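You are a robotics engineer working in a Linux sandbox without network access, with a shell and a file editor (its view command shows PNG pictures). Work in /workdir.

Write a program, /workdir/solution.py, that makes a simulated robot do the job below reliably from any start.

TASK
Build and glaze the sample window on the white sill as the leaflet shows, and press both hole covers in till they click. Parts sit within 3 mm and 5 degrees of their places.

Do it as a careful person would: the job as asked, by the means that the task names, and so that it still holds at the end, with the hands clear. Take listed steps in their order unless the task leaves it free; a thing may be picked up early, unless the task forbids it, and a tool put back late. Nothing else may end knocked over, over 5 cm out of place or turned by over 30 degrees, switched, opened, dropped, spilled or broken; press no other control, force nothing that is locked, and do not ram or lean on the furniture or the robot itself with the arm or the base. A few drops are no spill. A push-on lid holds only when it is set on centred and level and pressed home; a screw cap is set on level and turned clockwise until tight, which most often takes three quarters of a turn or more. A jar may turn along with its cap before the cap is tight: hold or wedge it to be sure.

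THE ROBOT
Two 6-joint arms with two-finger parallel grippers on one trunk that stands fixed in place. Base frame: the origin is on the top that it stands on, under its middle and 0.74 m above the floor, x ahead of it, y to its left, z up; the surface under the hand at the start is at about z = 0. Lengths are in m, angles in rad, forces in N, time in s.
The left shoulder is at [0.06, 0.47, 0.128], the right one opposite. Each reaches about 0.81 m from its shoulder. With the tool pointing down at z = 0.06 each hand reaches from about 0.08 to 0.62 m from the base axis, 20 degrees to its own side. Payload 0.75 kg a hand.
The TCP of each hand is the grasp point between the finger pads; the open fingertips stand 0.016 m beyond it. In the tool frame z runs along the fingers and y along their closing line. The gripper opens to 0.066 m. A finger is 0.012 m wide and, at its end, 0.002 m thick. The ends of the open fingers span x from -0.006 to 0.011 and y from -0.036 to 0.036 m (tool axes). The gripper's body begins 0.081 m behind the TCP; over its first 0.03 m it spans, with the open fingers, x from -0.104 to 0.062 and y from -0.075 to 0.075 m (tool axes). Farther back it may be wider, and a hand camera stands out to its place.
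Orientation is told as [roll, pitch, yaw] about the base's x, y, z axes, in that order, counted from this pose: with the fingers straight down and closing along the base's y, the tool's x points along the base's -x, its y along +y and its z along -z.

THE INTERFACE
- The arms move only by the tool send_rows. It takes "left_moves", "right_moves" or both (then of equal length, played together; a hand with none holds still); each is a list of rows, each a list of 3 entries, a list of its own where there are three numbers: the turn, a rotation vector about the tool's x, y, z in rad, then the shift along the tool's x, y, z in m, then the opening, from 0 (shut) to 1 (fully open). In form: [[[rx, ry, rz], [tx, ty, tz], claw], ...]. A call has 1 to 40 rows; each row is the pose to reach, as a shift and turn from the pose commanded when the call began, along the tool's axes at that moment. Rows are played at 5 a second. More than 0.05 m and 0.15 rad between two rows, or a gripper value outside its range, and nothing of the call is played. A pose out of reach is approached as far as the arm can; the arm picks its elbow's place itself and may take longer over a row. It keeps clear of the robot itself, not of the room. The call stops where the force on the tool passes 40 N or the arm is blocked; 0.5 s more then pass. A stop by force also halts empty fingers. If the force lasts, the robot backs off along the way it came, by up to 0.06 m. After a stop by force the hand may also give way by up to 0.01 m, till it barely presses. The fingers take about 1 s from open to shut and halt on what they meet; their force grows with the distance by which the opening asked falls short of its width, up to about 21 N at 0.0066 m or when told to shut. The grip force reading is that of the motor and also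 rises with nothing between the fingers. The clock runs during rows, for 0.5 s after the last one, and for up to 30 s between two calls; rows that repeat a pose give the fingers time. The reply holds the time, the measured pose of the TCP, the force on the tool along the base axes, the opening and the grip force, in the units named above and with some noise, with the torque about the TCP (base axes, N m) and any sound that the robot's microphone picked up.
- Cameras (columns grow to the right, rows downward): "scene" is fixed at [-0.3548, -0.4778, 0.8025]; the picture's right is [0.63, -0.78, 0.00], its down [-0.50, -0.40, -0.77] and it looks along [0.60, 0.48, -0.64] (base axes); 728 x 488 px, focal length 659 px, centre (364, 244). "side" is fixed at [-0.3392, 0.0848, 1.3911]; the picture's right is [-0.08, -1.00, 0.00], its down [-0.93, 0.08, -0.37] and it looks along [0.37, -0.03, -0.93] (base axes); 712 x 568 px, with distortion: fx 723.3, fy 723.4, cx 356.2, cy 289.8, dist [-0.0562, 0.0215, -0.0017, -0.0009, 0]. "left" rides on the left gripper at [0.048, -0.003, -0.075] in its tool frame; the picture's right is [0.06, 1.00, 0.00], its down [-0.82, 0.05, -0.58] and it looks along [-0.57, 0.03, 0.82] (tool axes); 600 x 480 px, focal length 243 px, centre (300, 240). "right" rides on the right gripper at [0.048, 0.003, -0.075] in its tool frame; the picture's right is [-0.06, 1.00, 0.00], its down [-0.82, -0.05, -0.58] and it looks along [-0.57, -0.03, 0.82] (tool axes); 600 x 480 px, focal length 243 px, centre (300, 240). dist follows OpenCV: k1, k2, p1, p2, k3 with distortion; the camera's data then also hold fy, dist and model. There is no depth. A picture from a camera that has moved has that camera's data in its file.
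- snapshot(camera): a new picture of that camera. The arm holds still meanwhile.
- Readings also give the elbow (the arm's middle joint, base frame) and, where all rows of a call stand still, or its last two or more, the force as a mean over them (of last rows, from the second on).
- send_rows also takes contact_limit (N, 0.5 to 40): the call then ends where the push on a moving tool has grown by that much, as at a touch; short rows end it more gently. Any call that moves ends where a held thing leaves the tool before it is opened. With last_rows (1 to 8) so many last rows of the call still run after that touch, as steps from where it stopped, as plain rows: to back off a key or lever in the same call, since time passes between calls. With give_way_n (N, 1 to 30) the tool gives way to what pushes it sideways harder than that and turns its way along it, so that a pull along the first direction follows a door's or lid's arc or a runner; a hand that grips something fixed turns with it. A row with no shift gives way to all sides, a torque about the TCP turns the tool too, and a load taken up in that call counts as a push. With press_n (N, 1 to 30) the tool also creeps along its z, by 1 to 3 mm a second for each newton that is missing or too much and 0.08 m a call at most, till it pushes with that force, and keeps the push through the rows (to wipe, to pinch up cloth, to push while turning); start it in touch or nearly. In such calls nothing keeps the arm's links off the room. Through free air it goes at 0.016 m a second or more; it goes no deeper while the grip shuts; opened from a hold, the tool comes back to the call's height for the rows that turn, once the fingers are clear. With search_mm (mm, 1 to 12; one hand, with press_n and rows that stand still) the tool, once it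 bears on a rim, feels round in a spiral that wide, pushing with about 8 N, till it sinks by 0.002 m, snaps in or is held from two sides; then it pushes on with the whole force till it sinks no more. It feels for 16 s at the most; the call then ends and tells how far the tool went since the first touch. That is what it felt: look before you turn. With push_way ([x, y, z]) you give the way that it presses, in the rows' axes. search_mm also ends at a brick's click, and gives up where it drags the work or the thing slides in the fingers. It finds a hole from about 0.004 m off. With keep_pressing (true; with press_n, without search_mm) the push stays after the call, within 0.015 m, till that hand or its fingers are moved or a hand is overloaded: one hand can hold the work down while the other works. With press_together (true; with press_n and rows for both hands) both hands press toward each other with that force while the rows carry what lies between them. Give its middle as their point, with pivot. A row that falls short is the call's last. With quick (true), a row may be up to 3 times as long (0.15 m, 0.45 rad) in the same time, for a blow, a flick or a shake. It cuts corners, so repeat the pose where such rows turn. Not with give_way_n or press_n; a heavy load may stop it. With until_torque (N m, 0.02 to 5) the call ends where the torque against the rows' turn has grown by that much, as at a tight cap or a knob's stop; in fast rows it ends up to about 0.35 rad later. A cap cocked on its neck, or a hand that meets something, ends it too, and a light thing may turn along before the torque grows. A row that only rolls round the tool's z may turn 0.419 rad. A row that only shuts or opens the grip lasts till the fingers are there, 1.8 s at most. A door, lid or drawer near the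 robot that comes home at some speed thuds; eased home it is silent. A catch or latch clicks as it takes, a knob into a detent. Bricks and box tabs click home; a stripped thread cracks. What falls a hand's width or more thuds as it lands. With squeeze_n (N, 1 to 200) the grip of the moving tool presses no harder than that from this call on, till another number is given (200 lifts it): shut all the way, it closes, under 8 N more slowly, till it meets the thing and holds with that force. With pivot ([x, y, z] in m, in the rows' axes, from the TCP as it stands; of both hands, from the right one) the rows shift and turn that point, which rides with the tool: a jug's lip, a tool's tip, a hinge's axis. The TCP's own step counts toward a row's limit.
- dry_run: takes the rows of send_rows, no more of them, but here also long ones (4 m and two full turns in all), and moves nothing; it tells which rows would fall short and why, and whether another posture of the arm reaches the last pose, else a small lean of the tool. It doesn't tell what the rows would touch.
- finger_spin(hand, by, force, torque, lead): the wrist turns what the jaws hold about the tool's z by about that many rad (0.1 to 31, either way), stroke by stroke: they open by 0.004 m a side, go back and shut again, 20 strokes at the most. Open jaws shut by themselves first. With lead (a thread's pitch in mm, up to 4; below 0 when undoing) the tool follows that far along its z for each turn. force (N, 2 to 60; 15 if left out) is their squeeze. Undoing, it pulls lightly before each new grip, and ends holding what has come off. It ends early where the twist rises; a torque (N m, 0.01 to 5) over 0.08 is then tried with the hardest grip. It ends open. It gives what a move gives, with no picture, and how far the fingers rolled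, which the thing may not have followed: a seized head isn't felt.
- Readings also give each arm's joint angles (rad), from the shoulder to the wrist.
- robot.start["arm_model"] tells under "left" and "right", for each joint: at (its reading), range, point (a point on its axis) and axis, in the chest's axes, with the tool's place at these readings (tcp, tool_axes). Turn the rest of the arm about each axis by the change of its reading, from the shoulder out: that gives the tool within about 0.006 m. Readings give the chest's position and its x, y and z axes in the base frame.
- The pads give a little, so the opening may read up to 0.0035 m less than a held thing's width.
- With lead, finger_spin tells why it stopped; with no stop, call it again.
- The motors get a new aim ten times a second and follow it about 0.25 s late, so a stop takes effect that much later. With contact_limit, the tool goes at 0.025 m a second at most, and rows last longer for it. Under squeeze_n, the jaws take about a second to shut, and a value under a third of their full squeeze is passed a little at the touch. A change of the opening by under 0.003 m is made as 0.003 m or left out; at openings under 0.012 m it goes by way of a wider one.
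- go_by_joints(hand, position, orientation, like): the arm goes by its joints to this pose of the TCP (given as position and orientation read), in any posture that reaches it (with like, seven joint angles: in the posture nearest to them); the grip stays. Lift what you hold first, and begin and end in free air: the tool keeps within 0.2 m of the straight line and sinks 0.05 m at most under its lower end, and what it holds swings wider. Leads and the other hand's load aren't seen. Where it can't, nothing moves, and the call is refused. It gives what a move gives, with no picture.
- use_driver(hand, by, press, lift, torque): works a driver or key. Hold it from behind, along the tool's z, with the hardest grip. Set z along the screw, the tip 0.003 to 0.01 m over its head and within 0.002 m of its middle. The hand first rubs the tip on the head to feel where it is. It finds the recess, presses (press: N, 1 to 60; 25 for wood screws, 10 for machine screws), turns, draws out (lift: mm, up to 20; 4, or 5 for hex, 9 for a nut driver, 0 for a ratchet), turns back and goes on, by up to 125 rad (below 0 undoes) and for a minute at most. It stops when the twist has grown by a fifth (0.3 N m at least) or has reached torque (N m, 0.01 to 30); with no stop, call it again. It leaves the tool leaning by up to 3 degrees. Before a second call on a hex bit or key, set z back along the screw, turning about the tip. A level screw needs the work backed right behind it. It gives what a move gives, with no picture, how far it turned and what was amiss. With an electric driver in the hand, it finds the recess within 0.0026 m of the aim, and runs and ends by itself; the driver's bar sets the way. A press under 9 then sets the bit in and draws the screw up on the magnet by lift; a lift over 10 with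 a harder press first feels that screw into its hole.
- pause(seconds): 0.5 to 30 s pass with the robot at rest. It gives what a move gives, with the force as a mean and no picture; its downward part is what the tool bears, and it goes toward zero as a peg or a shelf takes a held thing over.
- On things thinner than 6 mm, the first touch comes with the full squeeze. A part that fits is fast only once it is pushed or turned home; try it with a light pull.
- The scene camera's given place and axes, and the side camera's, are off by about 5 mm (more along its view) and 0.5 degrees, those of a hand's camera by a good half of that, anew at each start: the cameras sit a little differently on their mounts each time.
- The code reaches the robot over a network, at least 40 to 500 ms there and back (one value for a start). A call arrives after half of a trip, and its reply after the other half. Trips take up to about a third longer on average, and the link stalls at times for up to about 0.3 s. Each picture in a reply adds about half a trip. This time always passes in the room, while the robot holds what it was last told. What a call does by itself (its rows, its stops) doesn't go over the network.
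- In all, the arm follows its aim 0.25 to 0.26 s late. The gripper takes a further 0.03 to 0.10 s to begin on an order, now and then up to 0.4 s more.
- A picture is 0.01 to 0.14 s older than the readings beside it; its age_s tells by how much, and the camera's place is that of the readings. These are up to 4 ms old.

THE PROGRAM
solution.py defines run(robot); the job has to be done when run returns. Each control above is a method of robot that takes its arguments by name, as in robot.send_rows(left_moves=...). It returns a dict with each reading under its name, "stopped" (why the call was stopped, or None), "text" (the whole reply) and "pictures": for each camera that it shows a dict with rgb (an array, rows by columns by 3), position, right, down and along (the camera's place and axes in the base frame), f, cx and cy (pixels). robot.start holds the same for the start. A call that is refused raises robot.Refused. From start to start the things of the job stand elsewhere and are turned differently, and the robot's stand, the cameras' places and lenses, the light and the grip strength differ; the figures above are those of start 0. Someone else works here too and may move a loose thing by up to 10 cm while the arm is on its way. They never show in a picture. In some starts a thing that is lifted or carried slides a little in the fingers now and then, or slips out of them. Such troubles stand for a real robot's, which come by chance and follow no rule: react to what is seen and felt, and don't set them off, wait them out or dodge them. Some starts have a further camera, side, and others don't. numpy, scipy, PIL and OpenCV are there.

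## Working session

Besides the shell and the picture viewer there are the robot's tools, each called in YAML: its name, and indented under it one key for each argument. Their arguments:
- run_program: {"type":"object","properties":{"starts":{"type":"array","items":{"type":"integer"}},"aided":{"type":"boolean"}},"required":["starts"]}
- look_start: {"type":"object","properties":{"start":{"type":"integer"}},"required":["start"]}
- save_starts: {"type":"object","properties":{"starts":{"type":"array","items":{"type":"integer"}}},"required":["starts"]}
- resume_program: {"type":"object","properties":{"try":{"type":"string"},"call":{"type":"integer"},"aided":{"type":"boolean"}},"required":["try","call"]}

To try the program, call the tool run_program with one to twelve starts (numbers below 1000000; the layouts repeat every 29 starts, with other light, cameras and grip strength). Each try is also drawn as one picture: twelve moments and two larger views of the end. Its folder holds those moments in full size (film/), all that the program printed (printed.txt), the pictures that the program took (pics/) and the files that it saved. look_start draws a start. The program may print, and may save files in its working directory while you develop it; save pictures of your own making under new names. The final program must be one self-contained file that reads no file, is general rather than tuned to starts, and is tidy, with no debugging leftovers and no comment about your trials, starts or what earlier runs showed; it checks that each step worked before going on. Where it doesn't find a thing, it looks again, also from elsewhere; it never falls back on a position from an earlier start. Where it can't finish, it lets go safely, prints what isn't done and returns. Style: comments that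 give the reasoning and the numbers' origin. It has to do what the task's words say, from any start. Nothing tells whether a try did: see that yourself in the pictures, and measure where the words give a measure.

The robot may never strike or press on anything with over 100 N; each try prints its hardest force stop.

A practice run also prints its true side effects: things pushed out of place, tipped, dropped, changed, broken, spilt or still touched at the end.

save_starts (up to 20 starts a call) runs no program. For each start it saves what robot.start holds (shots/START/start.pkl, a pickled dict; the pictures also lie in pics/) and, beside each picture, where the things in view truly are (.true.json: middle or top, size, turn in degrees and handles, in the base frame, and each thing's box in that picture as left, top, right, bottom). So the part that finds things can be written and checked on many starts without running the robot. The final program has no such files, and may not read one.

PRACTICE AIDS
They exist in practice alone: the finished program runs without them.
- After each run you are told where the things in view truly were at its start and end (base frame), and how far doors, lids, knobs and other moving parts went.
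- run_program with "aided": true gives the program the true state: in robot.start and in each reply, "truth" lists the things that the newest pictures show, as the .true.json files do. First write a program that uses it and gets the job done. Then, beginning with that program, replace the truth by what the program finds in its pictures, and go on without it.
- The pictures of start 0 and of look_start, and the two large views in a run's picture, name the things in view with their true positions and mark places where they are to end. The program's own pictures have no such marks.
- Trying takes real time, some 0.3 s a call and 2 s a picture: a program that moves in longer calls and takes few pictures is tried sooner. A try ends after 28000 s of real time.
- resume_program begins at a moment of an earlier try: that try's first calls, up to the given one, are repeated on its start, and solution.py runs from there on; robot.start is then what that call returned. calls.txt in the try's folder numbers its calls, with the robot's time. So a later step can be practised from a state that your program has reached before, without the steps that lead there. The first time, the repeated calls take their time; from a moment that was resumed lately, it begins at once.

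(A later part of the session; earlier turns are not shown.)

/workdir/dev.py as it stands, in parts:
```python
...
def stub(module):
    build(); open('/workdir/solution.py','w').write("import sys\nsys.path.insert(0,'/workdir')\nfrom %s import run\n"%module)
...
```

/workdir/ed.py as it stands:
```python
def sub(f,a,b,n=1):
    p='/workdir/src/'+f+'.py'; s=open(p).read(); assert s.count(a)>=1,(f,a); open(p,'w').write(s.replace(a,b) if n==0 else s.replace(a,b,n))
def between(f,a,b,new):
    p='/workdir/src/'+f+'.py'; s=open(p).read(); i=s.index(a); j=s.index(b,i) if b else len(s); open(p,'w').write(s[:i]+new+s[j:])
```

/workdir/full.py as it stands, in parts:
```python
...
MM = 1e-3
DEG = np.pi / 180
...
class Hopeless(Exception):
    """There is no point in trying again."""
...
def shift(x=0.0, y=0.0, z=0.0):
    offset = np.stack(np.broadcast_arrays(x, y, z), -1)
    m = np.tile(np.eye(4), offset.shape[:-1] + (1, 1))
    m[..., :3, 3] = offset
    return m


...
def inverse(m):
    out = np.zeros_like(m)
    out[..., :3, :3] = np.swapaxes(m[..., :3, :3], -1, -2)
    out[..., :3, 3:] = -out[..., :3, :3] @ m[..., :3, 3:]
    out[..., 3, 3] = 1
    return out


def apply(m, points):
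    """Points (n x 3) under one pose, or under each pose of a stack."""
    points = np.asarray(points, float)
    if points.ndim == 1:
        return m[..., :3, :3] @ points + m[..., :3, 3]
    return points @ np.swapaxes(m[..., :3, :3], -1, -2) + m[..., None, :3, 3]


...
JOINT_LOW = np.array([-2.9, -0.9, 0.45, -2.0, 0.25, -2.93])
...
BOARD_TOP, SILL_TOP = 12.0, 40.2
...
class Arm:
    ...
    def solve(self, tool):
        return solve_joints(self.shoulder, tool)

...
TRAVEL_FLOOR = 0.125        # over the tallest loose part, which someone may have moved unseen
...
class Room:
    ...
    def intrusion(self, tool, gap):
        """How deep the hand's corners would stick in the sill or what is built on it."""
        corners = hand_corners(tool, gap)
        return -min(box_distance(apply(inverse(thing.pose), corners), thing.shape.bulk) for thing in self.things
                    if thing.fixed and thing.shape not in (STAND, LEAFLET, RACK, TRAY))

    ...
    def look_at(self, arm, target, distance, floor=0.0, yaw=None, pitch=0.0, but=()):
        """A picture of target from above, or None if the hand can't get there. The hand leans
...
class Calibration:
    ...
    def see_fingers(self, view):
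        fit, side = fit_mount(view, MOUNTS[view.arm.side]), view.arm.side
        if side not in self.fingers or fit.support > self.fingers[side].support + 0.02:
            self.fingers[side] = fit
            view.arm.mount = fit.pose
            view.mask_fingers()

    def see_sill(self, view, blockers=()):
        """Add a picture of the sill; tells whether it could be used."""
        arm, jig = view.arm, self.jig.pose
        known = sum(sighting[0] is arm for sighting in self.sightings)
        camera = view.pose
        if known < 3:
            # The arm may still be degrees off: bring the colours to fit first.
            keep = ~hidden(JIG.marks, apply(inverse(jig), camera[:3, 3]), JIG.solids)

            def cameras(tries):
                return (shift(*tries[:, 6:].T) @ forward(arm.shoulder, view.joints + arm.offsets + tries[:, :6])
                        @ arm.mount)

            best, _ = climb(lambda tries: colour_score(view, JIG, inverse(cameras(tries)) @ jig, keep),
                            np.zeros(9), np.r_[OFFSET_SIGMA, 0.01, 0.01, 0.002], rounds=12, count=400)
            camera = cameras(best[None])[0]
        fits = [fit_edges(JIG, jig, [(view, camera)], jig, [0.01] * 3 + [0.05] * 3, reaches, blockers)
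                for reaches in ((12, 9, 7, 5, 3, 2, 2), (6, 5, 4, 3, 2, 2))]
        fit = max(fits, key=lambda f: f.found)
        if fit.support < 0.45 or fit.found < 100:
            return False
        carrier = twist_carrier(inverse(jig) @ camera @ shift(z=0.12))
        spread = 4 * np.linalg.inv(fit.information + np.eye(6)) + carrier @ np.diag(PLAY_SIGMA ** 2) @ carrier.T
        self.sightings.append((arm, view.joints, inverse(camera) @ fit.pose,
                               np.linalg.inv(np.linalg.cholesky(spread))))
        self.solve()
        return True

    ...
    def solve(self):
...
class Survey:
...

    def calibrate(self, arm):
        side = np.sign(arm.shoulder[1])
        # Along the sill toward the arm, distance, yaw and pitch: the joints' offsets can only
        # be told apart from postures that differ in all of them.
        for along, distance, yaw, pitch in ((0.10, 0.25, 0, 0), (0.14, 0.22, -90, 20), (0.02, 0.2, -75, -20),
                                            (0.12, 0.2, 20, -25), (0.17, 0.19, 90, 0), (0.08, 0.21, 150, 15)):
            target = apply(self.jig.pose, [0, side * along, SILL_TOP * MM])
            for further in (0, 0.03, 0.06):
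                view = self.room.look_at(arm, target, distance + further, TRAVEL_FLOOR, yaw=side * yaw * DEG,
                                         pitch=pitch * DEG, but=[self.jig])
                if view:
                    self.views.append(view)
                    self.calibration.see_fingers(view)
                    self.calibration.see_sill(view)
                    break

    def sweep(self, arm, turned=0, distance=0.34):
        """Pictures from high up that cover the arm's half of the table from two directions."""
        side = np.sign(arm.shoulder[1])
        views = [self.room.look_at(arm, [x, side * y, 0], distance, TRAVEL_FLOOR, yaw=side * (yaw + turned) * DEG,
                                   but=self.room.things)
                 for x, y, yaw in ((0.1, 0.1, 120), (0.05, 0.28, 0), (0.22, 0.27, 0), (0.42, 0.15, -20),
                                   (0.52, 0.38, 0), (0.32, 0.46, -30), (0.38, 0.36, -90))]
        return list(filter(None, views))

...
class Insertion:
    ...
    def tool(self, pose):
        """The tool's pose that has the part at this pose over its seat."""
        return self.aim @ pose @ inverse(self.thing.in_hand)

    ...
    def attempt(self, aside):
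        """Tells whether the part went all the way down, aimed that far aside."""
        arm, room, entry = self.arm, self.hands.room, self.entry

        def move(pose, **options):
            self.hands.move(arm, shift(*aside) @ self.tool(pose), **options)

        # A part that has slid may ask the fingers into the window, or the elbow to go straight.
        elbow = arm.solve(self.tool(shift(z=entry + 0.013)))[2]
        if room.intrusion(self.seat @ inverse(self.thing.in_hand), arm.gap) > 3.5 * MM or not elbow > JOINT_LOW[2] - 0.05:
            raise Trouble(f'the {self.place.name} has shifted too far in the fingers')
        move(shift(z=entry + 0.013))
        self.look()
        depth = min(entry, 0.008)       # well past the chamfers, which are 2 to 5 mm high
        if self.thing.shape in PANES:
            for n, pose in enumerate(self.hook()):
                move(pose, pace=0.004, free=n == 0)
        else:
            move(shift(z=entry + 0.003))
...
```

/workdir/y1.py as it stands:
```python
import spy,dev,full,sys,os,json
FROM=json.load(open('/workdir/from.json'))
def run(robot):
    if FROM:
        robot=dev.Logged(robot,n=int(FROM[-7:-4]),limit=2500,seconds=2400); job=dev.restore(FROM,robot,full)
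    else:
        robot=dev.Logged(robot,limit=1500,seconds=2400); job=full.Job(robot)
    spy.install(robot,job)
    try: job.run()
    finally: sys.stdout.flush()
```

```bash
cd /workdir; export OMP_NUM_THREADS=1; grep -c "sill not seen" runs/0[34]*/spy.txt | grep -v ":0" | head; python - <<'E'
from ed import *
sub('60_calib',"    def see_sill(self, view, blockers=()):\n        \"\"\"Add a picture of the sill; tells whether it could be used.\"\"\"\n        arm, jig = view.arm, self.jig.pose\n        known = sum(sighting[0] is arm for sighting in self.sightings)\n        camera = view.pose\n        if known < 3:",
"    def count(self, arm):\n        return sum(sighting[0] is arm for sighting in self.sightings)\n\n    def see_sill(self, view):\n        \"\"\"Add a picture of the sill; tells whether it could be used.\"\"\"\n        arm, jig, camera = view.arm, self.jig.pose, view.pose\n        if self.count(arm) < 3:")
sub('60_calib',"[0.05] * 3, reaches, blockers)","[0.05] * 3, reaches)")
between('70_survey',"    def calibrate(self, arm):","    def sweep(",'''    def calibrate(self, arm):
        """Pictures of the sill; if too few of them show it clearly, more from further off."""
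        side = np.sign(arm.shoulder[1])
        # Along the sill toward the arm, distance, yaw and pitch: the joints' offsets can only
        # be told apart from postures that differ in all of them.
        postures = ((0.10, 0.25, 0, 0), (0.14, 0.22, -90, 20), (0.02, 0.2, -75, -20),
                    (0.12, 0.2, 20, -25), (0.17, 0.19, 90, 0), (0.08, 0.21, 150, 15))
        for extra in (0, 0.04, 0.08):
            for along, distance, yaw, pitch in postures:
                target = apply(self.jig.pose, [0, side * along, SILL_TOP * MM])
                views = (self.room.look_at(arm, target, distance + extra + further, TRAVEL_FLOOR, but=[self.jig],
                                           yaw=side * yaw * DEG, pitch=pitch * DEG) for further in (0, 0.03, 0.06))
                view = next(filter(None, views), None)
                if view:
                    self.views.append(view)
                    self.calibration.see_fingers(view)
                    self.calibration.see_sill(view)
            if self.calibration.count(arm) >= 4:
                return
        raise Hopeless(f'the {arm.side} hand does not see the sill clearly')

''')
sub('90_hands',"""        elbow = arm.solve(self.tool(shift(z=entry + 0.013)))[2]
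        if room.intrusion(self.seat @ inverse(self.thing.in_hand), arm.gap) > 3.5 * MM or not elbow > JOINT_LOW[2] - 0.05:
""","""        intrusion = room.intrusion(self.seat @ inverse(self.thing.in_hand), arm.gap)
        elbow = arm.solve(self.tool(shift(z=entry + 0.013)))[2]
        if intrusion > 3.5 * MM or not elbow > JOINT_LOW[2] - 0.05:
""")
E
python -c "import dev; dev.stub('y1')"; python -c "import full"; grep -n "see_sill" full.py
```

```text
1260:    def see_sill(self, view):
1631:                    self.calibration.see_sill(view)
```

run_program:
  starts: [110,111,112,113,114,115,116,117,118,119,120,121]
  aided: true

```text
start 110: the program ran to its end; ended at 1034 s after 596 calls; force stops 0; side effects: none; picture: runs/041_start110/film.png
truly, at the start (base frame, m): frame spigot middle [0.323, -0.254, 0.023], turned 135.0 degrees; white window stile middle [0.435, -0.19, 0.052], turned -66.0 degrees; frame spigot middle [0.37, -0.308, 0.023], turned 93.0 degrees; white window mullion middle [0.461, -0.253, 0.052], turned 11.0 degrees; frame spigot middle [0.278, -0.094, 0.023], turned -148.0 degrees; white window stile middle [0.326, -0.527, 0.052], turned -180.0 degrees; blue setting block middle [0.487, 0.392, 0.009], turned 91.0 degrees; blue setting block middle [0.466, 0.137, 0.009], turned -31.0 degrees; blue setting block middle [0.084, 0.331, 0.009], turned 2.0 degrees; blue setting block middle [0.407, 0.062, 0.009], turned 135.0 degrees; green tinted pane middle [0.371, 0.365, 0.055], turned -90.0 degrees; blue tinted pane middle [0.431, 0.365, 0.055], turned -90.0 degrees; white head rail middle [0.15, -0.067, 0.019], turned 74.0 degrees; black hole cover middle [0.32, -0.336, 0.008], turned -175.0 degrees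; black hole cover middle [0.162, -0.353, 0.008], turned 122.0 degrees; leaflet middle [0.6, 0.067, 0.133], turned -91.0 degrees
truly, at the end (base frame, m): frame spigot middle [0.341, 0.02, 0.043], turned 90.0 degrees; white window stile middle [0.341, 0.193, 0.092], turned -90.0 degrees; frame spigot middle [0.341, -0.158, 0.043], turned 90.0 degrees; white window mullion middle [0.341, 0.02, 0.092], turned -90.0 degrees; frame spigot middle [0.341, 0.198, 0.043], turned -90.0 degrees; white window stile middle [0.341, -0.154, 0.092], turned 90.0 degrees; blue setting block middle [0.341, 0.146, 0.044], turned 90.0 degrees; blue setting block middle [0.341, -0.033, 0.044], turned -90.0 degrees; blue setting block middle [0.341, 0.072, 0.044], turned -90.0 degrees; blue setting block middle [0.341, -0.106, 0.044], turned 90.0 degrees; green tinted pane middle [0.341, 0.109, 0.092], turned -90.0 degrees; blue tinted pane middle [0.342, -0.07, 0.092], turned -90.0 degrees; white head rail middle [0.342, 0.02, 0.148], turned 90.0 degrees; black hole cover middle [0.341, 0.198, 0.167], turned -56.0 degrees; black hole cover middle [0.342, -0.158, 0.167], turned 99.0 degrees
The window is built and both covers have clicked.

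start 111: the program ran to its end; ended at 987 s after 572 calls; force stops 0; side effects: none; picture: runs/041_start111/film.png
truly, at the start (base frame, m): frame spigot middle [0.105, 0.002, 0.023], turned -153.0 degrees; white window stile middle [0.434, -0.326, 0.052], turned -118.0 degrees; frame spigot middle [0.399, -0.08, 0.023], turned 4.0 degrees; white window mullion middle [0.395, 0.099, 0.052], turned 70.0 degrees; frame spigot middle [0.051, -0.297, 0.023], turned -148.0 degrees; white window stile middle [0.277, -0.24, 0.052], turned 111.0 degrees; blue setting block middle [0.223, 0.13, 0.009], turned 41.0 degrees; blue setting block middle [0.522, 0.364, 0.009], turned 171.0 degrees; blue setting block middle [0.261, 0.429, 0.009], turned 121.0 degrees; blue setting block middle [0.403, 0.187, 0.009], turned -11.0 degrees; green tinted pane middle [0.321, 0.415, 0.055], turned -90.0 degrees; blue tinted pane middle [0.381, 0.415, 0.055], turned -90.0 degrees; white head rail middle [0.171, 0.087, 0.019], turned -90.0 degrees; black hole cover middle [0.108, -0.074, 0.008], turned -124.0 degrees; black hole cover middle [0.342, -0.32, 0.008], turned 169.0 degrees; leaflet middle [0.558, 0.042, 0.133], turned -92.0 degrees
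truly, at the end (base frame, m): frame spigot middle [0.291, 0.248, 0.043], turned -90.0 degrees; white window stile middle [0.291, -0.104, 0.092], turned 90.0 degrees; frame spigot middle [0.291, 0.07, 0.043], turned 90.0 degrees; white window mullion middle [0.291, 0.07, 0.092], turned 90.0 degrees; frame spigot middle [0.291, -0.108, 0.043], turned -90.0 degrees; white window stile middle [0.291, 0.244, 0.092], turned -90.0 degrees; blue setting block middle [0.291, -0.056, 0.044], turned 90.0 degrees; blue setting block middle [0.292, 0.122, 0.044], turned -90.0 degrees; blue setting block middle [0.292, 0.196, 0.044], turned 90.0 degrees; blue setting block middle [0.291, 0.018, 0.044], turned -90.0 degrees; green tinted pane middle [0.292, 0.158, 0.092], turned 90.0 degrees; blue tinted pane middle [0.291, -0.018, 0.092], turned -90.0 degrees; white head rail middle [0.291, 0.07, 0.148], turned 90.0 degrees; black hole cover middle [0.291, 0.248, 0.167], turned -56.0 degrees; black hole cover middle [0.292, -0.108, 0.167], turned -109.0 degrees
setting block 4: the setting block is not where it was
The window is built and both covers have clicked.

start 112: the program ran to its end; ended at 1065 s after 765 calls; force stops 0; side effects: none; picture: runs/041_start112/film.png
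truly, at the start (base frame, m): frame spigot middle [0.262, -0.167, 0.023], turned -173.0 degrees; white window stile middle [0.519, -0.396, 0.052], turned -53.0 degrees; frame spigot middle [0.396, -0.556, 0.023], turned -117.0 degrees; white window mullion middle [0.569, -0.313, 0.052], turned 52.0 degrees; frame spigot middle [0.152, -0.376, 0.023], turned -158.0 degrees; white window stile middle [0.53, -0.477, 0.052], turned -96.0 degrees; blue setting block middle [0.432, 0.021, 0.009], turned 126.0 degrees; blue setting block middle [0.293, 0.261, 0.009], turned -153.0 degrees; blue setting block middle [0.173, 0.279, 0.009], turned -43.0 degrees; blue setting block middle [0.114, 0.338, 0.009], turned -137.0 degrees; green tinted pane middle [0.371, 0.315, 0.055], turned -90.0 degrees; blue tinted pane middle [0.431, 0.315, 0.055], turned -90.0 degrees; white head rail middle [0.198, -0.006, 0.019], turned -91.0 degrees; black hole cover middle [0.408, -0.337, 0.008], turned 76.0 degrees; black hole cover middle [0.269, -0.42, 0.008], turned -92.0 degrees; leaflet middle [0.593, -0.027, 0.133], turned -97.0 degrees
truly, at the end (base frame, m): frame spigot middle [0.341, 0.148, 0.043], turned -90.0 degrees; white window stile middle [0.341, 0.144, 0.092], turned -90.0 degrees; frame spigot middle [0.341, -0.03, 0.043], turned -90.0 degrees; white window mullion middle [0.341, -0.029, 0.092], turned 90.0 degrees; frame spigot middle [0.341, -0.208, 0.043], turned 90.0 degrees; white window stile middle [0.341, -0.203, 0.092], turned 90.0 degrees; blue setting block middle [0.341, -0.156, 0.044], turned 90.0 degrees; blue setting block middle [0.341, -0.082, 0.044], turned -90.0 degrees; blue setting block middle [0.341, 0.022, 0.044], turned -90.0 degrees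; blue setting block middle [0.341, 0.096, 0.044], turned 90.0 degrees; green tinted pane middle [0.341, 0.061, 0.092], turned -90.0 degrees; blue tinted pane middle [0.341, -0.119, 0.092], turned -90.0 degrees; white head rail middle [0.341, -0.029, 0.148], turned -90.0 degrees; black hole cover middle [0.341, 0.149, 0.167], turned -147.0 degrees; black hole cover middle [0.341, -0.207, 0.167], turned -35.0 degrees
setting block 4: the setting block 4 has shifted too far in the fingers
left hole cover: the hole cover is not where it was
The window is built and both covers have clicked.

start 113: the program ran to its end; ended at 900 s after 575 calls; force stops 0; side effects: none; picture: runs/041_start113/film.png
truly, at the start (base frame, m): frame spigot middle [0.376, -0.307, 0.023], turned 104.0 degrees; white window stile middle [0.437, -0.011, 0.052], turned 127.0 degrees; frame spigot middle [0.065, -0.203, 0.023], turned -176.0 degrees; white window mullion middle [0.435, 0.06, 0.052], turned -118.0 degrees; frame spigot middle [0.219, -0.105, 0.023], turned -3.0 degrees; white window stile middle [0.466, -0.307, 0.052], turned 149.0 degrees; blue setting block middle [0.261, 0.412, 0.009], turned -6.0 degrees; blue setting block middle [0.074, 0.054, 0.009], turned -79.0 degrees; blue setting block middle [0.502, 0.253, 0.009], turned 92.0 degrees; blue setting block middle [0.429, 0.204, 0.009], turned 165.0 degrees; green tinted pane middle [0.371, 0.365, 0.055], turned -90.0 degrees; blue tinted pane middle [0.431, 0.365, 0.055], turned -90.0 degrees; white head rail middle [0.235, 0.151, 0.019], turned 75.0 degrees; black hole cover middle [0.241, -0.461, 0.008], turned -40.0 degrees; black hole cover middle [0.027, -0.33, 0.008], turned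 -93.0 degrees; leaflet middle [0.601, -0.049, 0.133], turned -88.0 degrees
truly, at the end (base frame, m): frame spigot middle [0.341, -0.158, 0.043], turned -90.0 degrees; white window stile middle [0.342, 0.193, 0.092], turned -90.0 degrees; frame spigot middle [0.341, 0.02, 0.043], turned 90.0 degrees; white window mullion middle [0.342, 0.019, 0.092], turned -90.0 degrees; frame spigot middle [0.341, 0.198, 0.043], turned -90.0 degrees; white window stile middle [0.341, -0.154, 0.092], turned 90.0 degrees; blue setting block middle [0.341, 0.146, 0.044], turned 90.0 degrees; blue setting block middle [0.341, -0.106, 0.044], turned 90.0 degrees; blue setting block middle [0.341, 0.071, 0.044], turned 90.0 degrees; blue setting block middle [0.341, -0.033, 0.044], turned -90.0 degrees; green tinted pane middle [0.342, 0.108, 0.092], turned -90.0 degrees; blue tinted pane middle [0.341, -0.07, 0.092], turned 90.0 degrees; white head rail middle [0.342, 0.019, 0.148], turned -90.0 degrees; black hole cover middle [0.342, -0.159, 0.167], turned 18.0 degrees; black hole cover middle [0.342, 0.197, 0.167], turned 157.0 degrees
setting block 3: the setting block is not where it was
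The window is built and both covers have clicked.

start 114: the program ran to its end; ended at 902 s after 633 calls; force stops 0; side effects: none; picture: runs/041_start114/film.png
truly, at the start (base frame, m): frame spigot middle [0.368, -0.265, 0.023], turned 179.0 degrees; white window stile middle [0.059, -0.108, 0.052], turned -51.0 degrees; frame spigot middle [0.018, -0.265, 0.023], turned -24.0 degrees; white window mullion middle [0.342, -0.03, 0.052], turned -156.0 degrees; frame spigot middle [0.278, -0.337, 0.023], turned -76.0 degrees; white window stile middle [0.226, -0.249, 0.052], turned -74.0 degrees; blue setting block middle [0.209, 0.34, 0.009], turned 93.0 degrees; blue setting block middle [0.178, 0.186, 0.009], turned -77.0 degrees; blue setting block middle [0.105, 0.293, 0.009], turned -133.0 degrees; blue setting block middle [0.355, 0.07, 0.009], turned 49.0 degrees; green tinted pane middle [0.271, 0.415, 0.055], turned -90.0 degrees; blue tinted pane middle [0.331, 0.415, 0.055], turned -90.0 degrees; white head rail middle [0.122, 0.07, 0.019], turned -90.0 degrees; black hole cover middle [0.173, -0.181, 0.008], turned -84.0 degrees; black hole cover middle [0.252, -0.427, 0.008], turned 177.0 degrees; leaflet middle [0.502, 0.011, 0.133], turned -89.0 degrees
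truly, at the end (base frame, m): frame spigot middle [0.241, 0.07, 0.043], turned 90.0 degrees; white window stile middle [0.241, 0.244, 0.092], turned -90.0 degrees; frame spigot middle [0.241, 0.248, 0.043], turned -90.0 degrees; white window mullion middle [0.241, 0.07, 0.092], turned -91.0 degrees; frame spigot middle [0.241, -0.108, 0.043], turned -90.0 degrees; white window stile middle [0.241, -0.104, 0.092], turned 90.0 degrees; blue setting block middle [0.241, 0.195, 0.044], turned 90.0 degrees; blue setting block middle [0.241, 0.017, 0.044], turned -90.0 degrees; blue setting block middle [0.242, 0.122, 0.044], turned 90.0 degrees; blue setting block middle [0.241, -0.057, 0.044], turned 90.0 degrees; green tinted pane middle [0.242, 0.159, 0.092], turned -90.0 degrees; blue tinted pane middle [0.242, -0.02, 0.092], turned 90.0 degrees; white head rail middle [0.242, 0.07, 0.148], turned -90.0 degrees; black hole cover middle [0.242, 0.248, 0.167], turned -87.0 degrees; black hole cover middle [0.242, -0.108, 0.167], turned -137.0 degrees
setting block 2: the setting block is not where it was
blue pane: the blue pane does not sit right
The window is built and both covers have clicked.

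start 115: the program ran to its end; ended at 935 s after 678 calls; force stops 0; side effects: none; picture: runs/041_start115/film.png
truly, at the start (base frame, m): frame spigot middle [0.073, 0.125, 0.023], turned 4.0 degrees; white window stile middle [0.403, -0.093, 0.052], turned 170.0 degrees; frame spigot middle [0.227, -0.1, 0.023], turned -28.0 degrees; white window mullion middle [0.401, -0.186, 0.052], turned 50.0 degrees; frame spigot middle [0.258, -0.179, 0.023], turned 114.0 degrees; white window stile middle [0.362, -0.254, 0.052], turned -39.0 degrees; blue setting block middle [0.217, 0.422, 0.009], turned 131.0 degrees; blue setting block middle [0.437, 0.275, 0.009], turned 67.0 degrees; blue setting block middle [0.207, 0.324, 0.009], turned -118.0 degrees; blue setting block middle [0.424, 0.203, 0.009], turned 134.0 degrees; green tinted pane middle [0.321, 0.415, 0.055], turned -90.0 degrees; blue tinted pane middle [0.381, 0.415, 0.055], turned -90.0 degrees; white head rail middle [0.159, 0.038, 0.019], turned -85.0 degrees; black hole cover middle [0.093, -0.234, 0.008], turned -152.0 degrees; black hole cover middle [0.079, -0.352, 0.008], turned -58.0 degrees; leaflet middle [0.567, 0.059, 0.133], turned -91.0 degrees
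truly, at the end (base frame, m): frame spigot middle [0.291, 0.248, 0.043], turned 90.0 degrees; white window stile middle [0.291, 0.244, 0.092], turned -90.0 degrees; frame spigot middle [0.291, 0.07, 0.043], turned 90.0 degrees; white window mullion middle [0.291, 0.07, 0.092], turned -90.0 degrees; frame spigot middle [0.291, -0.108, 0.043], turned 89.0 degrees; white window stile middle [0.291, -0.104, 0.092], turned 90.0 degrees; blue setting block middle [0.292, 0.196, 0.044], turned -90.0 degrees; blue setting block middle [0.292, 0.018, 0.044], turned 90.0 degrees; blue setting block middle [0.291, 0.122, 0.044], turned 90.0 degrees; blue setting block middle [0.291, -0.057, 0.044], turned 90.0 degrees; green tinted pane middle [0.291, 0.159, 0.092], turned -91.0 degrees; blue tinted pane middle [0.292, -0.019, 0.092], turned -90.0 degrees; white head rail middle [0.292, 0.07, 0.148], turned 90.0 degrees; black hole cover middle [0.291, 0.248, 0.167], turned -126.0 degrees; black hole cover middle [0.292, -0.108, 0.167], turned 33.0 degrees
setting block 3: the setting block is not where it was
blue pane: the blue pane does not show in the hand as it should
The window is built and both covers have clicked.

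start 116: the program ran to its end; ended at 838 s after 550 calls; force stops 0; side effects: none; picture: runs/041_start116/film.png
truly, at the start (base frame, m): frame spigot middle [0.417, 0.017, 0.023], turned -64.0 degrees; white window stile middle [0.268, -0.239, 0.052], turned -155.0 degrees; frame spigot middle [0.034, 0.094, 0.023], turned 165.0 degrees; white window mullion middle [0.334, -0.336, 0.052], turned 20.0 degrees; frame spigot middle [0.357, -0.102, 0.023], turned -64.0 degrees; white window stile middle [0.355, -0.404, 0.052], turned -111.0 degrees; blue setting block middle [0.085, 0.094, 0.009], turned 15.0 degrees; blue setting block middle [0.122, 0.264, 0.009], turned -21.0 degrees; blue setting block middle [0.186, 0.384, 0.009], turned 89.0 degrees; blue setting block middle [0.369, 0.104, 0.009], turned -86.0 degrees; green tinted pane middle [0.321, 0.415, 0.055], turned -90.0 degrees; blue tinted pane middle [0.381, 0.415, 0.055], turned -90.0 degrees; white head rail middle [0.164, 0.041, 0.019], turned -92.0 degrees; black hole cover middle [0.271, -0.403, 0.008], turned 27.0 degrees; leaflet middle [0.566, 0.071, 0.133], turned -90.0 degrees
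truly, at the end (base frame, m): frame spigot middle [0.291, 0.07, 0.043], turned 90.0 degrees; white window stile middle [0.291, 0.244, 0.092], turned -90.0 degrees; frame spigot middle [0.291, 0.248, 0.043], turned 90.0 degrees; white window mullion middle [0.291, 0.07, 0.092], turned -90.0 degrees; frame spigot middle [0.291, -0.108, 0.043], turned 90.0 degrees; white window stile middle [0.29, -0.104, 0.092], turned 90.0 degrees; blue setting block middle [0.291, -0.057, 0.044], turned 90.0 degrees; blue setting block middle [0.291, 0.122, 0.044], turned 90.0 degrees; blue setting block middle [0.291, 0.196, 0.044], turned -90.0 degrees; blue setting block middle [0.291, 0.018, 0.044], turned -90.0 degrees; green tinted pane middle [0.292, 0.159, 0.092], turned -90.0 degrees; blue tinted pane middle [0.291, -0.019, 0.092], turned 90.0 degrees; white head rail middle [0.291, 0.07, 0.148], turned -90.0 degrees; black hole cover middle [0.291, 0.248, 0.167], turned -76.0 degrees; black hole cover middle [0.291, -0.108, 0.167], turned 161.0 degrees
The window is built and both covers have clicked.

start 117: the program ran to its end; ended at 814 s after 515 calls; force stops 0; side effects: none; picture: runs/041_start117/film.png
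truly, at the start (base frame, m): frame spigot middle [0.484, -0.149, 0.023], turned 140.0 degrees; white window stile middle [0.439, 0.007, 0.052], turned -113.0 degrees; frame spigot middle [0.294, -0.27, 0.023], turned 11.0 degrees; white window mullion middle [0.112, 0.103, 0.052], turned -136.0 degrees; frame spigot middle [0.066, -0.271, 0.023], turned 25.0 degrees; white window stile middle [0.454, -0.276, 0.052], turned -69.0 degrees; blue setting block middle [0.162, 0.283, 0.009], turned -40.0 degrees; blue setting block middle [0.281, 0.158, 0.009], turned 106.0 degrees; blue setting block middle [0.267, 0.105, 0.009], turned 62.0 degrees; blue setting block middle [0.43, -0.063, 0.009], turned -174.0 degrees; green tinted pane middle [0.371, 0.365, 0.055], turned -90.0 degrees; blue tinted pane middle [0.431, 0.365, 0.055], turned -90.0 degrees; white head rail middle [0.213, 0.039, 0.019], turned -91.0 degrees; black hole cover middle [0.274, -0.046, 0.008], turned -149.0 degrees; black hole cover middle [0.474, -0.071, 0.008], turned 98.0 degrees; leaflet middle [0.617, -0.04, 0.133], turned -89.0 degrees
truly, at the end (base frame, m): white window stile middle [0.341, 0.193, 0.092], turned -90.0 degrees; frame spigot middle [0.341, 0.02, 0.043], turned 90.0 degrees; white window mullion middle [0.341, 0.019, 0.092], turned 90.0 degrees; frame spigot middle [0.341, -0.158, 0.043], turned -90.0 degrees; white window stile middle [0.342, -0.154, 0.092], turned 90.0 degrees; blue setting block middle [0.341, 0.145, 0.044], turned -90.0 degrees; blue setting block middle [0.341, 0.072, 0.044], turned 90.0 degrees; blue setting block middle [0.341, -0.032, 0.044], turned -90.0 degrees; blue setting block middle [0.341, -0.106, 0.044], turned 90.0 degrees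; green tinted pane middle [0.342, 0.108, 0.092], turned -90.0 degrees; blue tinted pane middle [0.342, -0.07, 0.092], turned 90.0 degrees; white head rail middle [0.342, 0.019, 0.148], turned 90.0 degrees; black hole cover middle [0.342, 0.197, 0.167], turned -132.0 degrees; black hole cover middle [0.342, -0.159, 0.167], turned 45.0 degrees
The window is built and both covers have clicked.

start 118: the program ran to its end; ended at 976 s after 512 calls; force stops 0; side effects: none; picture: runs/041_start118/film.png
truly, at the start (base frame, m): frame spigot middle [0.332, -0.378, 0.023], turned 0.0 degrees; white window stile middle [0.254, -0.316, 0.052], turned 171.0 degrees; frame spigot middle [0.401, -0.427, 0.023], turned -91.0 degrees; white window mullion middle [0.333, -0.465, 0.052], turned 160.0 degrees; frame spigot middle [0.079, -0.217, 0.023], turned -49.0 degrees; white window stile middle [0.399, -0.326, 0.052], turned -8.0 degrees; blue setting block middle [0.079, 0.234, 0.009], turned 170.0 degrees; blue setting block middle [0.208, 0.221, 0.009], turned 152.0 degrees; blue setting block middle [0.368, 0.193, 0.009], turned 37.0 degrees; blue setting block middle [0.577, 0.282, 0.009], turned 134.0 degrees; green tinted pane middle [0.321, 0.315, 0.055], turned -90.0 degrees; blue tinted pane middle [0.381, 0.315, 0.055], turned -90.0 degrees; white head rail middle [0.17, -0.049, 0.019], turned -92.0 degrees; black hole cover middle [0.238, -0.39, 0.008], turned -17.0 degrees; black hole cover middle [0.06, -0.132, 0.008], turned -62.0 degrees; leaflet middle [0.572, 0.003, 0.133], turned -90.0 degrees
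truly, at the end (base frame, m): frame spigot middle [0.291, -0.03, 0.043], turned 90.0 degrees; white window stile middle [0.291, 0.143, 0.092], turned -90.0 degrees; frame spigot middle [0.291, -0.208, 0.043], turned 90.0 degrees; white window mullion middle [0.291, -0.031, 0.092], turned -90.0 degrees; frame spigot middle [0.291, 0.148, 0.043], turned 90.0 degrees; white window stile middle [0.291, -0.204, 0.092], turned 90.0 degrees; blue setting block middle [0.291, 0.022, 0.044], turned -90.0 degrees; blue setting block middle [0.291, -0.082, 0.044], turned 90.0 degrees; blue setting block middle [0.291, -0.156, 0.044], turned -90.0 degrees; blue setting block middle [0.291, 0.096, 0.044], turned -91.0 degrees; green tinted pane middle [0.291, 0.058, 0.092], turned -90.0 degrees; blue tinted pane middle [0.291, -0.121, 0.092], turned 90.0 degrees; white head rail middle [0.291, -0.031, 0.148], turned 90.0 degrees; black hole cover middle [0.291, -0.209, 0.167], turned 55.0 degrees; black hole cover middle [0.291, 0.147, 0.167], turned 65.0 degrees
The window is built and both covers have clicked.

start 119: the program ran to its end; ended at 859 s after 570 calls; force stops 0; side effects: none; picture: runs/041_start119/film.png
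truly, at the start (base frame, m): frame spigot middle [0.241, -0.238, 0.023], turned 121.0 degrees; white window stile middle [0.344, -0.331, 0.052], turned 7.0 degrees; frame spigot middle [0.347, -0.179, 0.023], turned -140.0 degrees; white window mullion middle [0.259, -0.451, 0.052], turned 91.0 degrees; frame spigot middle [0.025, -0.227, 0.023], turned -122.0 degrees; white window stile middle [-0.008, -0.338, 0.052], turned -160.0 degrees; blue setting block middle [0.478, 0.491, 0.009], turned -5.0 degrees; blue setting block middle [0.151, 0.313, 0.009], turned 163.0 degrees; blue setting block middle [0.394, 0.183, 0.009], turned -70.0 degrees; blue setting block middle [0.402, 0.077, 0.009], turned -93.0 degrees; green tinted pane middle [0.321, 0.415, 0.055], turned -90.0 degrees; blue tinted pane middle [0.381, 0.415, 0.055], turned -90.0 degrees; white head rail middle [0.178, 0.058, 0.019], turned 100.0 degrees; black hole cover middle [0.308, -0.236, 0.008], turned -147.0 degrees; black hole cover middle [0.246, -0.309, 0.008], turned 71.0 degrees; leaflet middle [0.543, 0.062, 0.133], turned -89.0 degrees
truly, at the end (base frame, m): 
left spigot: stopped in row 14 (right hand): the held thing left the tool; the commanded pose is now the measured one
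The window is built and both covers have clicked.

start 120: the program ran to its end; ended at 892 s after 668 calls; force stops 0; side effects: none; picture: runs/041_start120/film.png
truly, at the start (base frame, m): frame spigot middle [0.497, -0.313, 0.023], turned -10.0 degrees; white window stile middle [0.179, -0.307, 0.052], turned 35.0 degrees; frame spigot middle [0.276, -0.393, 0.023], turned -55.0 degrees; white window mullion middle [0.445, 0.097, 0.052], turned -48.0 degrees; frame spigot middle [0.448, -0.126, 0.023], turned 109.0 degrees; white window stile middle [0.175, -0.005, 0.052], turned 0.0 degrees; blue setting block middle [0.124, 0.353, 0.009], turned 162.0 degrees; blue setting block middle [0.233, 0.117, 0.009], turned 78.0 degrees; blue setting block middle [0.094, 0.266, 0.009], turned -109.0 degrees; blue setting block middle [0.143, 0.282, 0.009], turned 116.0 degrees; green tinted pane middle [0.371, 0.365, 0.055], turned -90.0 degrees; blue tinted pane middle [0.431, 0.365, 0.055], turned -90.0 degrees; white head rail middle [0.107, -0.044, 0.019], turned -93.0 degrees; black hole cover middle [0.211, -0.179, 0.008], turned -33.0 degrees; black hole cover middle [0.298, -0.3, 0.008], turned 44.0 degrees; leaflet middle [0.615, 0.02, 0.133], turned -90.0 degrees
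truly, at the end (base frame, m): frame spigot middle [0.341, 0.02, 0.043], turned -90.0 degrees; white window stile middle [0.341, -0.154, 0.092], turned 90.0 degrees; frame spigot middle [0.341, -0.158, 0.043], turned 90.0 degrees; white window mullion middle [0.341, 0.02, 0.092], turned -90.0 degrees; frame spigot middle [0.341, 0.198, 0.043], turned -90.0 degrees; white window stile middle [0.341, 0.194, 0.092], turned -90.0 degrees; blue setting block middle [0.341, 0.145, 0.044], turned -90.0 degrees; blue setting block middle [0.341, -0.106, 0.044], turned -90.0 degrees; blue setting block middle [0.341, -0.032, 0.044], turned 90.0 degrees; blue setting block middle [0.341, 0.071, 0.044], turned -90.0 degrees; green tinted pane middle [0.341, 0.109, 0.092], turned -90.0 degrees; blue tinted pane middle [0.342, -0.071, 0.092], turned -90.0 degrees; white head rail middle [0.341, 0.02, 0.148], turned 90.0 degrees; black hole cover middle [0.341, 0.198, 0.167], turned 95.0 degrees; black hole cover middle [0.341, -0.158, 0.167], turned 173.0 degrees
The window is built and both covers have clicked.

start 121: the program ran to its end; ended at 886 s after 561 calls; force stops 0; side effects: none; picture: runs/041_start121/film.png
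truly, at the start (base frame, m): frame spigot middle [0.28, -0.116, 0.023], turned -44.0 degrees; white window stile middle [0.301, -0.341, 0.052], turned -5.0 degrees; frame spigot middle [0.125, -0.221, 0.023], turned -159.0 degrees; white window mullion middle [0.125, -0.321, 0.052], turned -80.0 degrees; frame spigot middle [0.425, -0.079, 0.023], turned -130.0 degrees; white window stile middle [0.429, -0.366, 0.052], turned 23.0 degrees; blue setting block middle [0.055, 0.283, 0.009], turned 139.0 degrees; blue setting block middle [0.549, 0.275, 0.009], turned -95.0 degrees; blue setting block middle [0.429, 0.108, 0.009], turned -31.0 degrees; blue setting block middle [0.268, -0.012, 0.009], turned -41.0 degrees; green tinted pane middle [0.371, 0.315, 0.055], turned -90.0 degrees; blue tinted pane middle [0.431, 0.315, 0.055], turned -90.0 degrees; white head rail middle [0.197, 0.046, 0.019], turned -87.0 degrees; black hole cover middle [0.539, -0.327, 0.008], turned -151.0 degrees; black hole cover middle [0.361, -0.334, 0.008], turned -104.0 degrees; leaflet middle [0.617, -0.012, 0.133], turned -91.0 degrees
truly, at the end (base frame, m): frame spigot middle [0.341, -0.03, 0.043], turned 90.0 degrees; white window stile middle [0.341, 0.143, 0.092], turned -90.0 degrees; frame spigot middle [0.341, -0.208, 0.043], turned 90.0 degrees; white window mullion middle [0.341, -0.03, 0.092], turned 90.0 degrees; frame spigot middle [0.341, 0.148, 0.043], turned 90.0 degrees; white window stile middle [0.341, -0.204, 0.092], turned 90.0 degrees; blue setting block middle [0.341, 0.096, 0.044], turned 90.0 degrees; blue setting block middle [0.341, 0.022, 0.044], turned -90.0 degrees; blue setting block middle [0.341, -0.082, 0.044], turned 90.0 degrees; blue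 setting block middle [0.341, -0.156, 0.044], turned -90.0 degrees; green tinted pane middle [0.342, 0.059, 0.092], turned -90.0 degrees; blue tinted pane middle [0.341, -0.12, 0.092], turned -90.0 degrees; white head rail middle [0.341, -0.031, 0.148], turned -90.0 degrees; black hole cover middle [0.342, 0.147, 0.167], turned -97.0 degrees; black hole cover middle [0.341, -0.209, 0.167], turned 27.0 degrees
blue pane: the blue pane has shifted too far in the fingers
The window is built and both covers have clicked.
```

```bash
cd /workdir && ls && cat solution.py && cat from.json && wc -l src/* && ls runs | tail -30
```

```text
__pycache__
a1.py
a2.py
a3.py
b1.py
b1b.py
b2.py
b3.py
b4.py
b5.py
base.py
bund.py
c1.py
cal0.py
cv.py
d1.py
d2.py
d3.py
d4.py
d5.py
dev.py
drops.json
e1.py
e2.py
e3.py
e4.py
e5.py
e6.py
e7.py
ed.py
ef.py
ex0.py
f1.py
from.json
full.py
g1.py
g2.py
g3.py
g4.py
g5.py
g6.py
g7.py
g8.py
geo.py
h0.py
h1.py
h2.py
h3.py
h4.py
h5.py
k0.py
k1.py
l3.py
l4.py
l5.py
l6.py
lag.py
lag2.py
lg.py
m1.py
m2.py
mon.py
msill.py
old
p1.py
pics
q1.py
q2.py
q3.py
q4.py
r1.py
r2.py
rp.py
runs
shots
show.sh
sillfit.pkl
sillfit2.pkl
sim.py
sm.sh
solution.py
sp.sh
spy.py
src
st.py
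st2.py
st3.py
start0
sv.py
sv2.py
t1.py
t2.py
t3.py
t4.py
t5.py
tr.py
v
w1.py
w2.py
w3.py
w4.py
x1.py
x2.py
x3.py
x4.py
x5.py
x6.py
x7.py
x8.py
x9.py
y1.py
y2.py
z1.json
z1.py
z2.json
z2.py
import sys
sys.path.insert(0,'/workdir')
from y1 import run
null
   150 src/10_geom.py
   257 src/20_shapes.py
   306 src/30_vision.py
   191 src/40_arm.py
   302 src/50_room.py
   109 src/60_calib.py
   253 src/65_find.py
   135 src/70_survey.py
   251 src/80_plan.py
    39 src/85_places.py
   391 src/90_hands.py
    98 src/95_job.py
  2482 total
037_start13
037_start14
037_start15
037_start9
038_start14
039_start14
040_start101
040_start102
040_start103
040_start104
040_start105
040_start106
040_start107
040_start108
040_start109
040_start36
040_start38
040_start43
041_start110
041_start111
041_start112
041_start113
041_start114
041_start115
041_start116
041_start117
041_start118
041_start119
041_start120
041_start121
```

```bash
cd /workdir && cat src/95_job* && cat y1.py && cat sm.sh sp.sh
```

```text
# ---------------------------------------------------------------------------
# The job
# ---------------------------------------------------------------------------

class Job:
    def __init__(self, robot):
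        self.room = Room(robot)
        self.survey = Survey(self.room)
        self.places = window()
        self.hands = Hands(self.room, self.survey.jig, self.places)
        self.latest = None      # the part that was last taken

    def planner(self, part, place):
        return Planner(self.room, part, place, self.survey.jig.pose @ place.pose)

    def plan(self, place, own):
        """The next carry toward bringing one of the parts own to this place; None if there is none."""
        room = self.room
        for part in own:
            carry = self.planner(part, place).choose()
            if carry:
                return carry
        # If it is only that other parts stand too close for the hand, set one aside.
        skin = apply(own[0].pose, place.shape.skin)
        gaps = {other: box_distance(apply(inverse(other.pose), skin), other.shape.bulk)
                for other in self.survey.parts if not other.fixed and other is not own[0]}
        near = [other for other in sorted(gaps, key=gaps.get) if gaps[other] < 0.08]
        everything, room.things = room.things, [thing for thing in room.things if thing not in near]
        helps = near and self.planner(own[0], place).choose()
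        room.things = everything
        for other in near if helps else []:
            its_place = next(p for p in self.places if p.shape is other.shape and not p.thing)
            carry = self.planner(other, its_place).by_the_table(RESTS[other.shape][0])
            if carry:
                return carry
        return None

    def step(self, place):
        """One carry toward filling this place."""
        hands, room = self.hands, self.room
        for arm in room.arms:
            hands.recover(arm)
        self.survey.find_missing()
        # Like parts are shared out from left to right, as their places are.
        own = sorted((part for part in self.survey.parts if part.shape is place.shape and not part.fixed),
                     key=lambda part: (part is not self.latest, -part.middle()[1]))
        carry = self.plan(place, own)
        if not carry:
            return hands.shove(own[0])
        thing = self.latest = carry.thing
        try:
            if not hands.take(carry):
                return
        except Trouble:
            thing.failed.append((carry.arm, carry.start @ carry.grasp))
            raise
        thing.failed.clear()
        if not carry.place:
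            return hands.set_down(carry.arm, carry.pose)
        (hands.fit_cover if place.shape is COVER else hands.seat)(carry.arm, carry.pose, place)
        thing.fixed, place.thing = True, thing

    def fill(self, place):
        for _ in range(12):
            if place.thing:
                return
            try:
                self.step(place)
            except Trouble as trouble:
                print(f'{place.name}: {trouble}')
        if not place.thing:
            raise Hopeless(f'the {place.name} could not be seated')

    def finish(self):
        for arm in self.room.arms:
            try:
                self.hands.recover(arm)
                self.room.park(arm)
            except (Trouble, Hopeless) as trouble:
                print(f'The {arm.side} hand could not be put away: {trouble}')

    def run(self):
        try:
            if self.survey.calibration is None:
                self.survey.run()
            for place in self.places:
                self.fill(place)
        except Exception as trouble:    # whatever it is, the hands must still be put away
            print(f'Stopped: {trouble!r}')
        self.finish()
        undone = [place.name for place in self.places if not place.thing]
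        print('Not done: ' + ', '.join(undone) if undone else 'The window is built and both covers have clicked.')


def run(robot):
    Job(robot).run()
import spy,dev,full,sys,os,json
FROM=json.load(open('/workdir/from.json'))
def run(robot):
    if FROM:
        robot=dev.Logged(robot,n=int(FROM[-7:-4]),limit=2500,seconds=2400); job=dev.restore(FROM,robot,full)
    else:
        robot=dev.Logged(robot,limit=1500,seconds=2400); job=full.Job(robot)
    spy.install(robot,job)
    try: job.run()
    finally: sys.stdout.flush()
#!/bin/bash
# summary of runs: troubles and the end
for d in /workdir/runs/$(printf %03d $1)_start*; do echo "== $(basename $d) $(grep -c PLAN $d/spy.txt) plans, $(grep PLAN $d/spy.txt | tail -1 | grep -o 't=[0-9]*')"; grep -E "TROUBLE|NO PLAN|MISTAKEN|RETRY|MISSING|stopped|thud|not seen|out of reach" $d/spy.txt | cut -c1-${2:-200} | head -${3:-8}; done
#!/bin/bash
# sp.sh RUN START FROM TO [width]
awk -v a=$3 -v b=$4 '{ if ($1+0>0) n=$1+0 } n>=a && n<=b' /workdir/runs/$(printf %03d $1)_start$2/spy.txt | sed -E 's/window ([0-9.]+)\/[0-9]+ /w\1/g; s/; the commanded.*//; s/ rot \[[^]]*\]//' | cut -c1-${5:-200}
```

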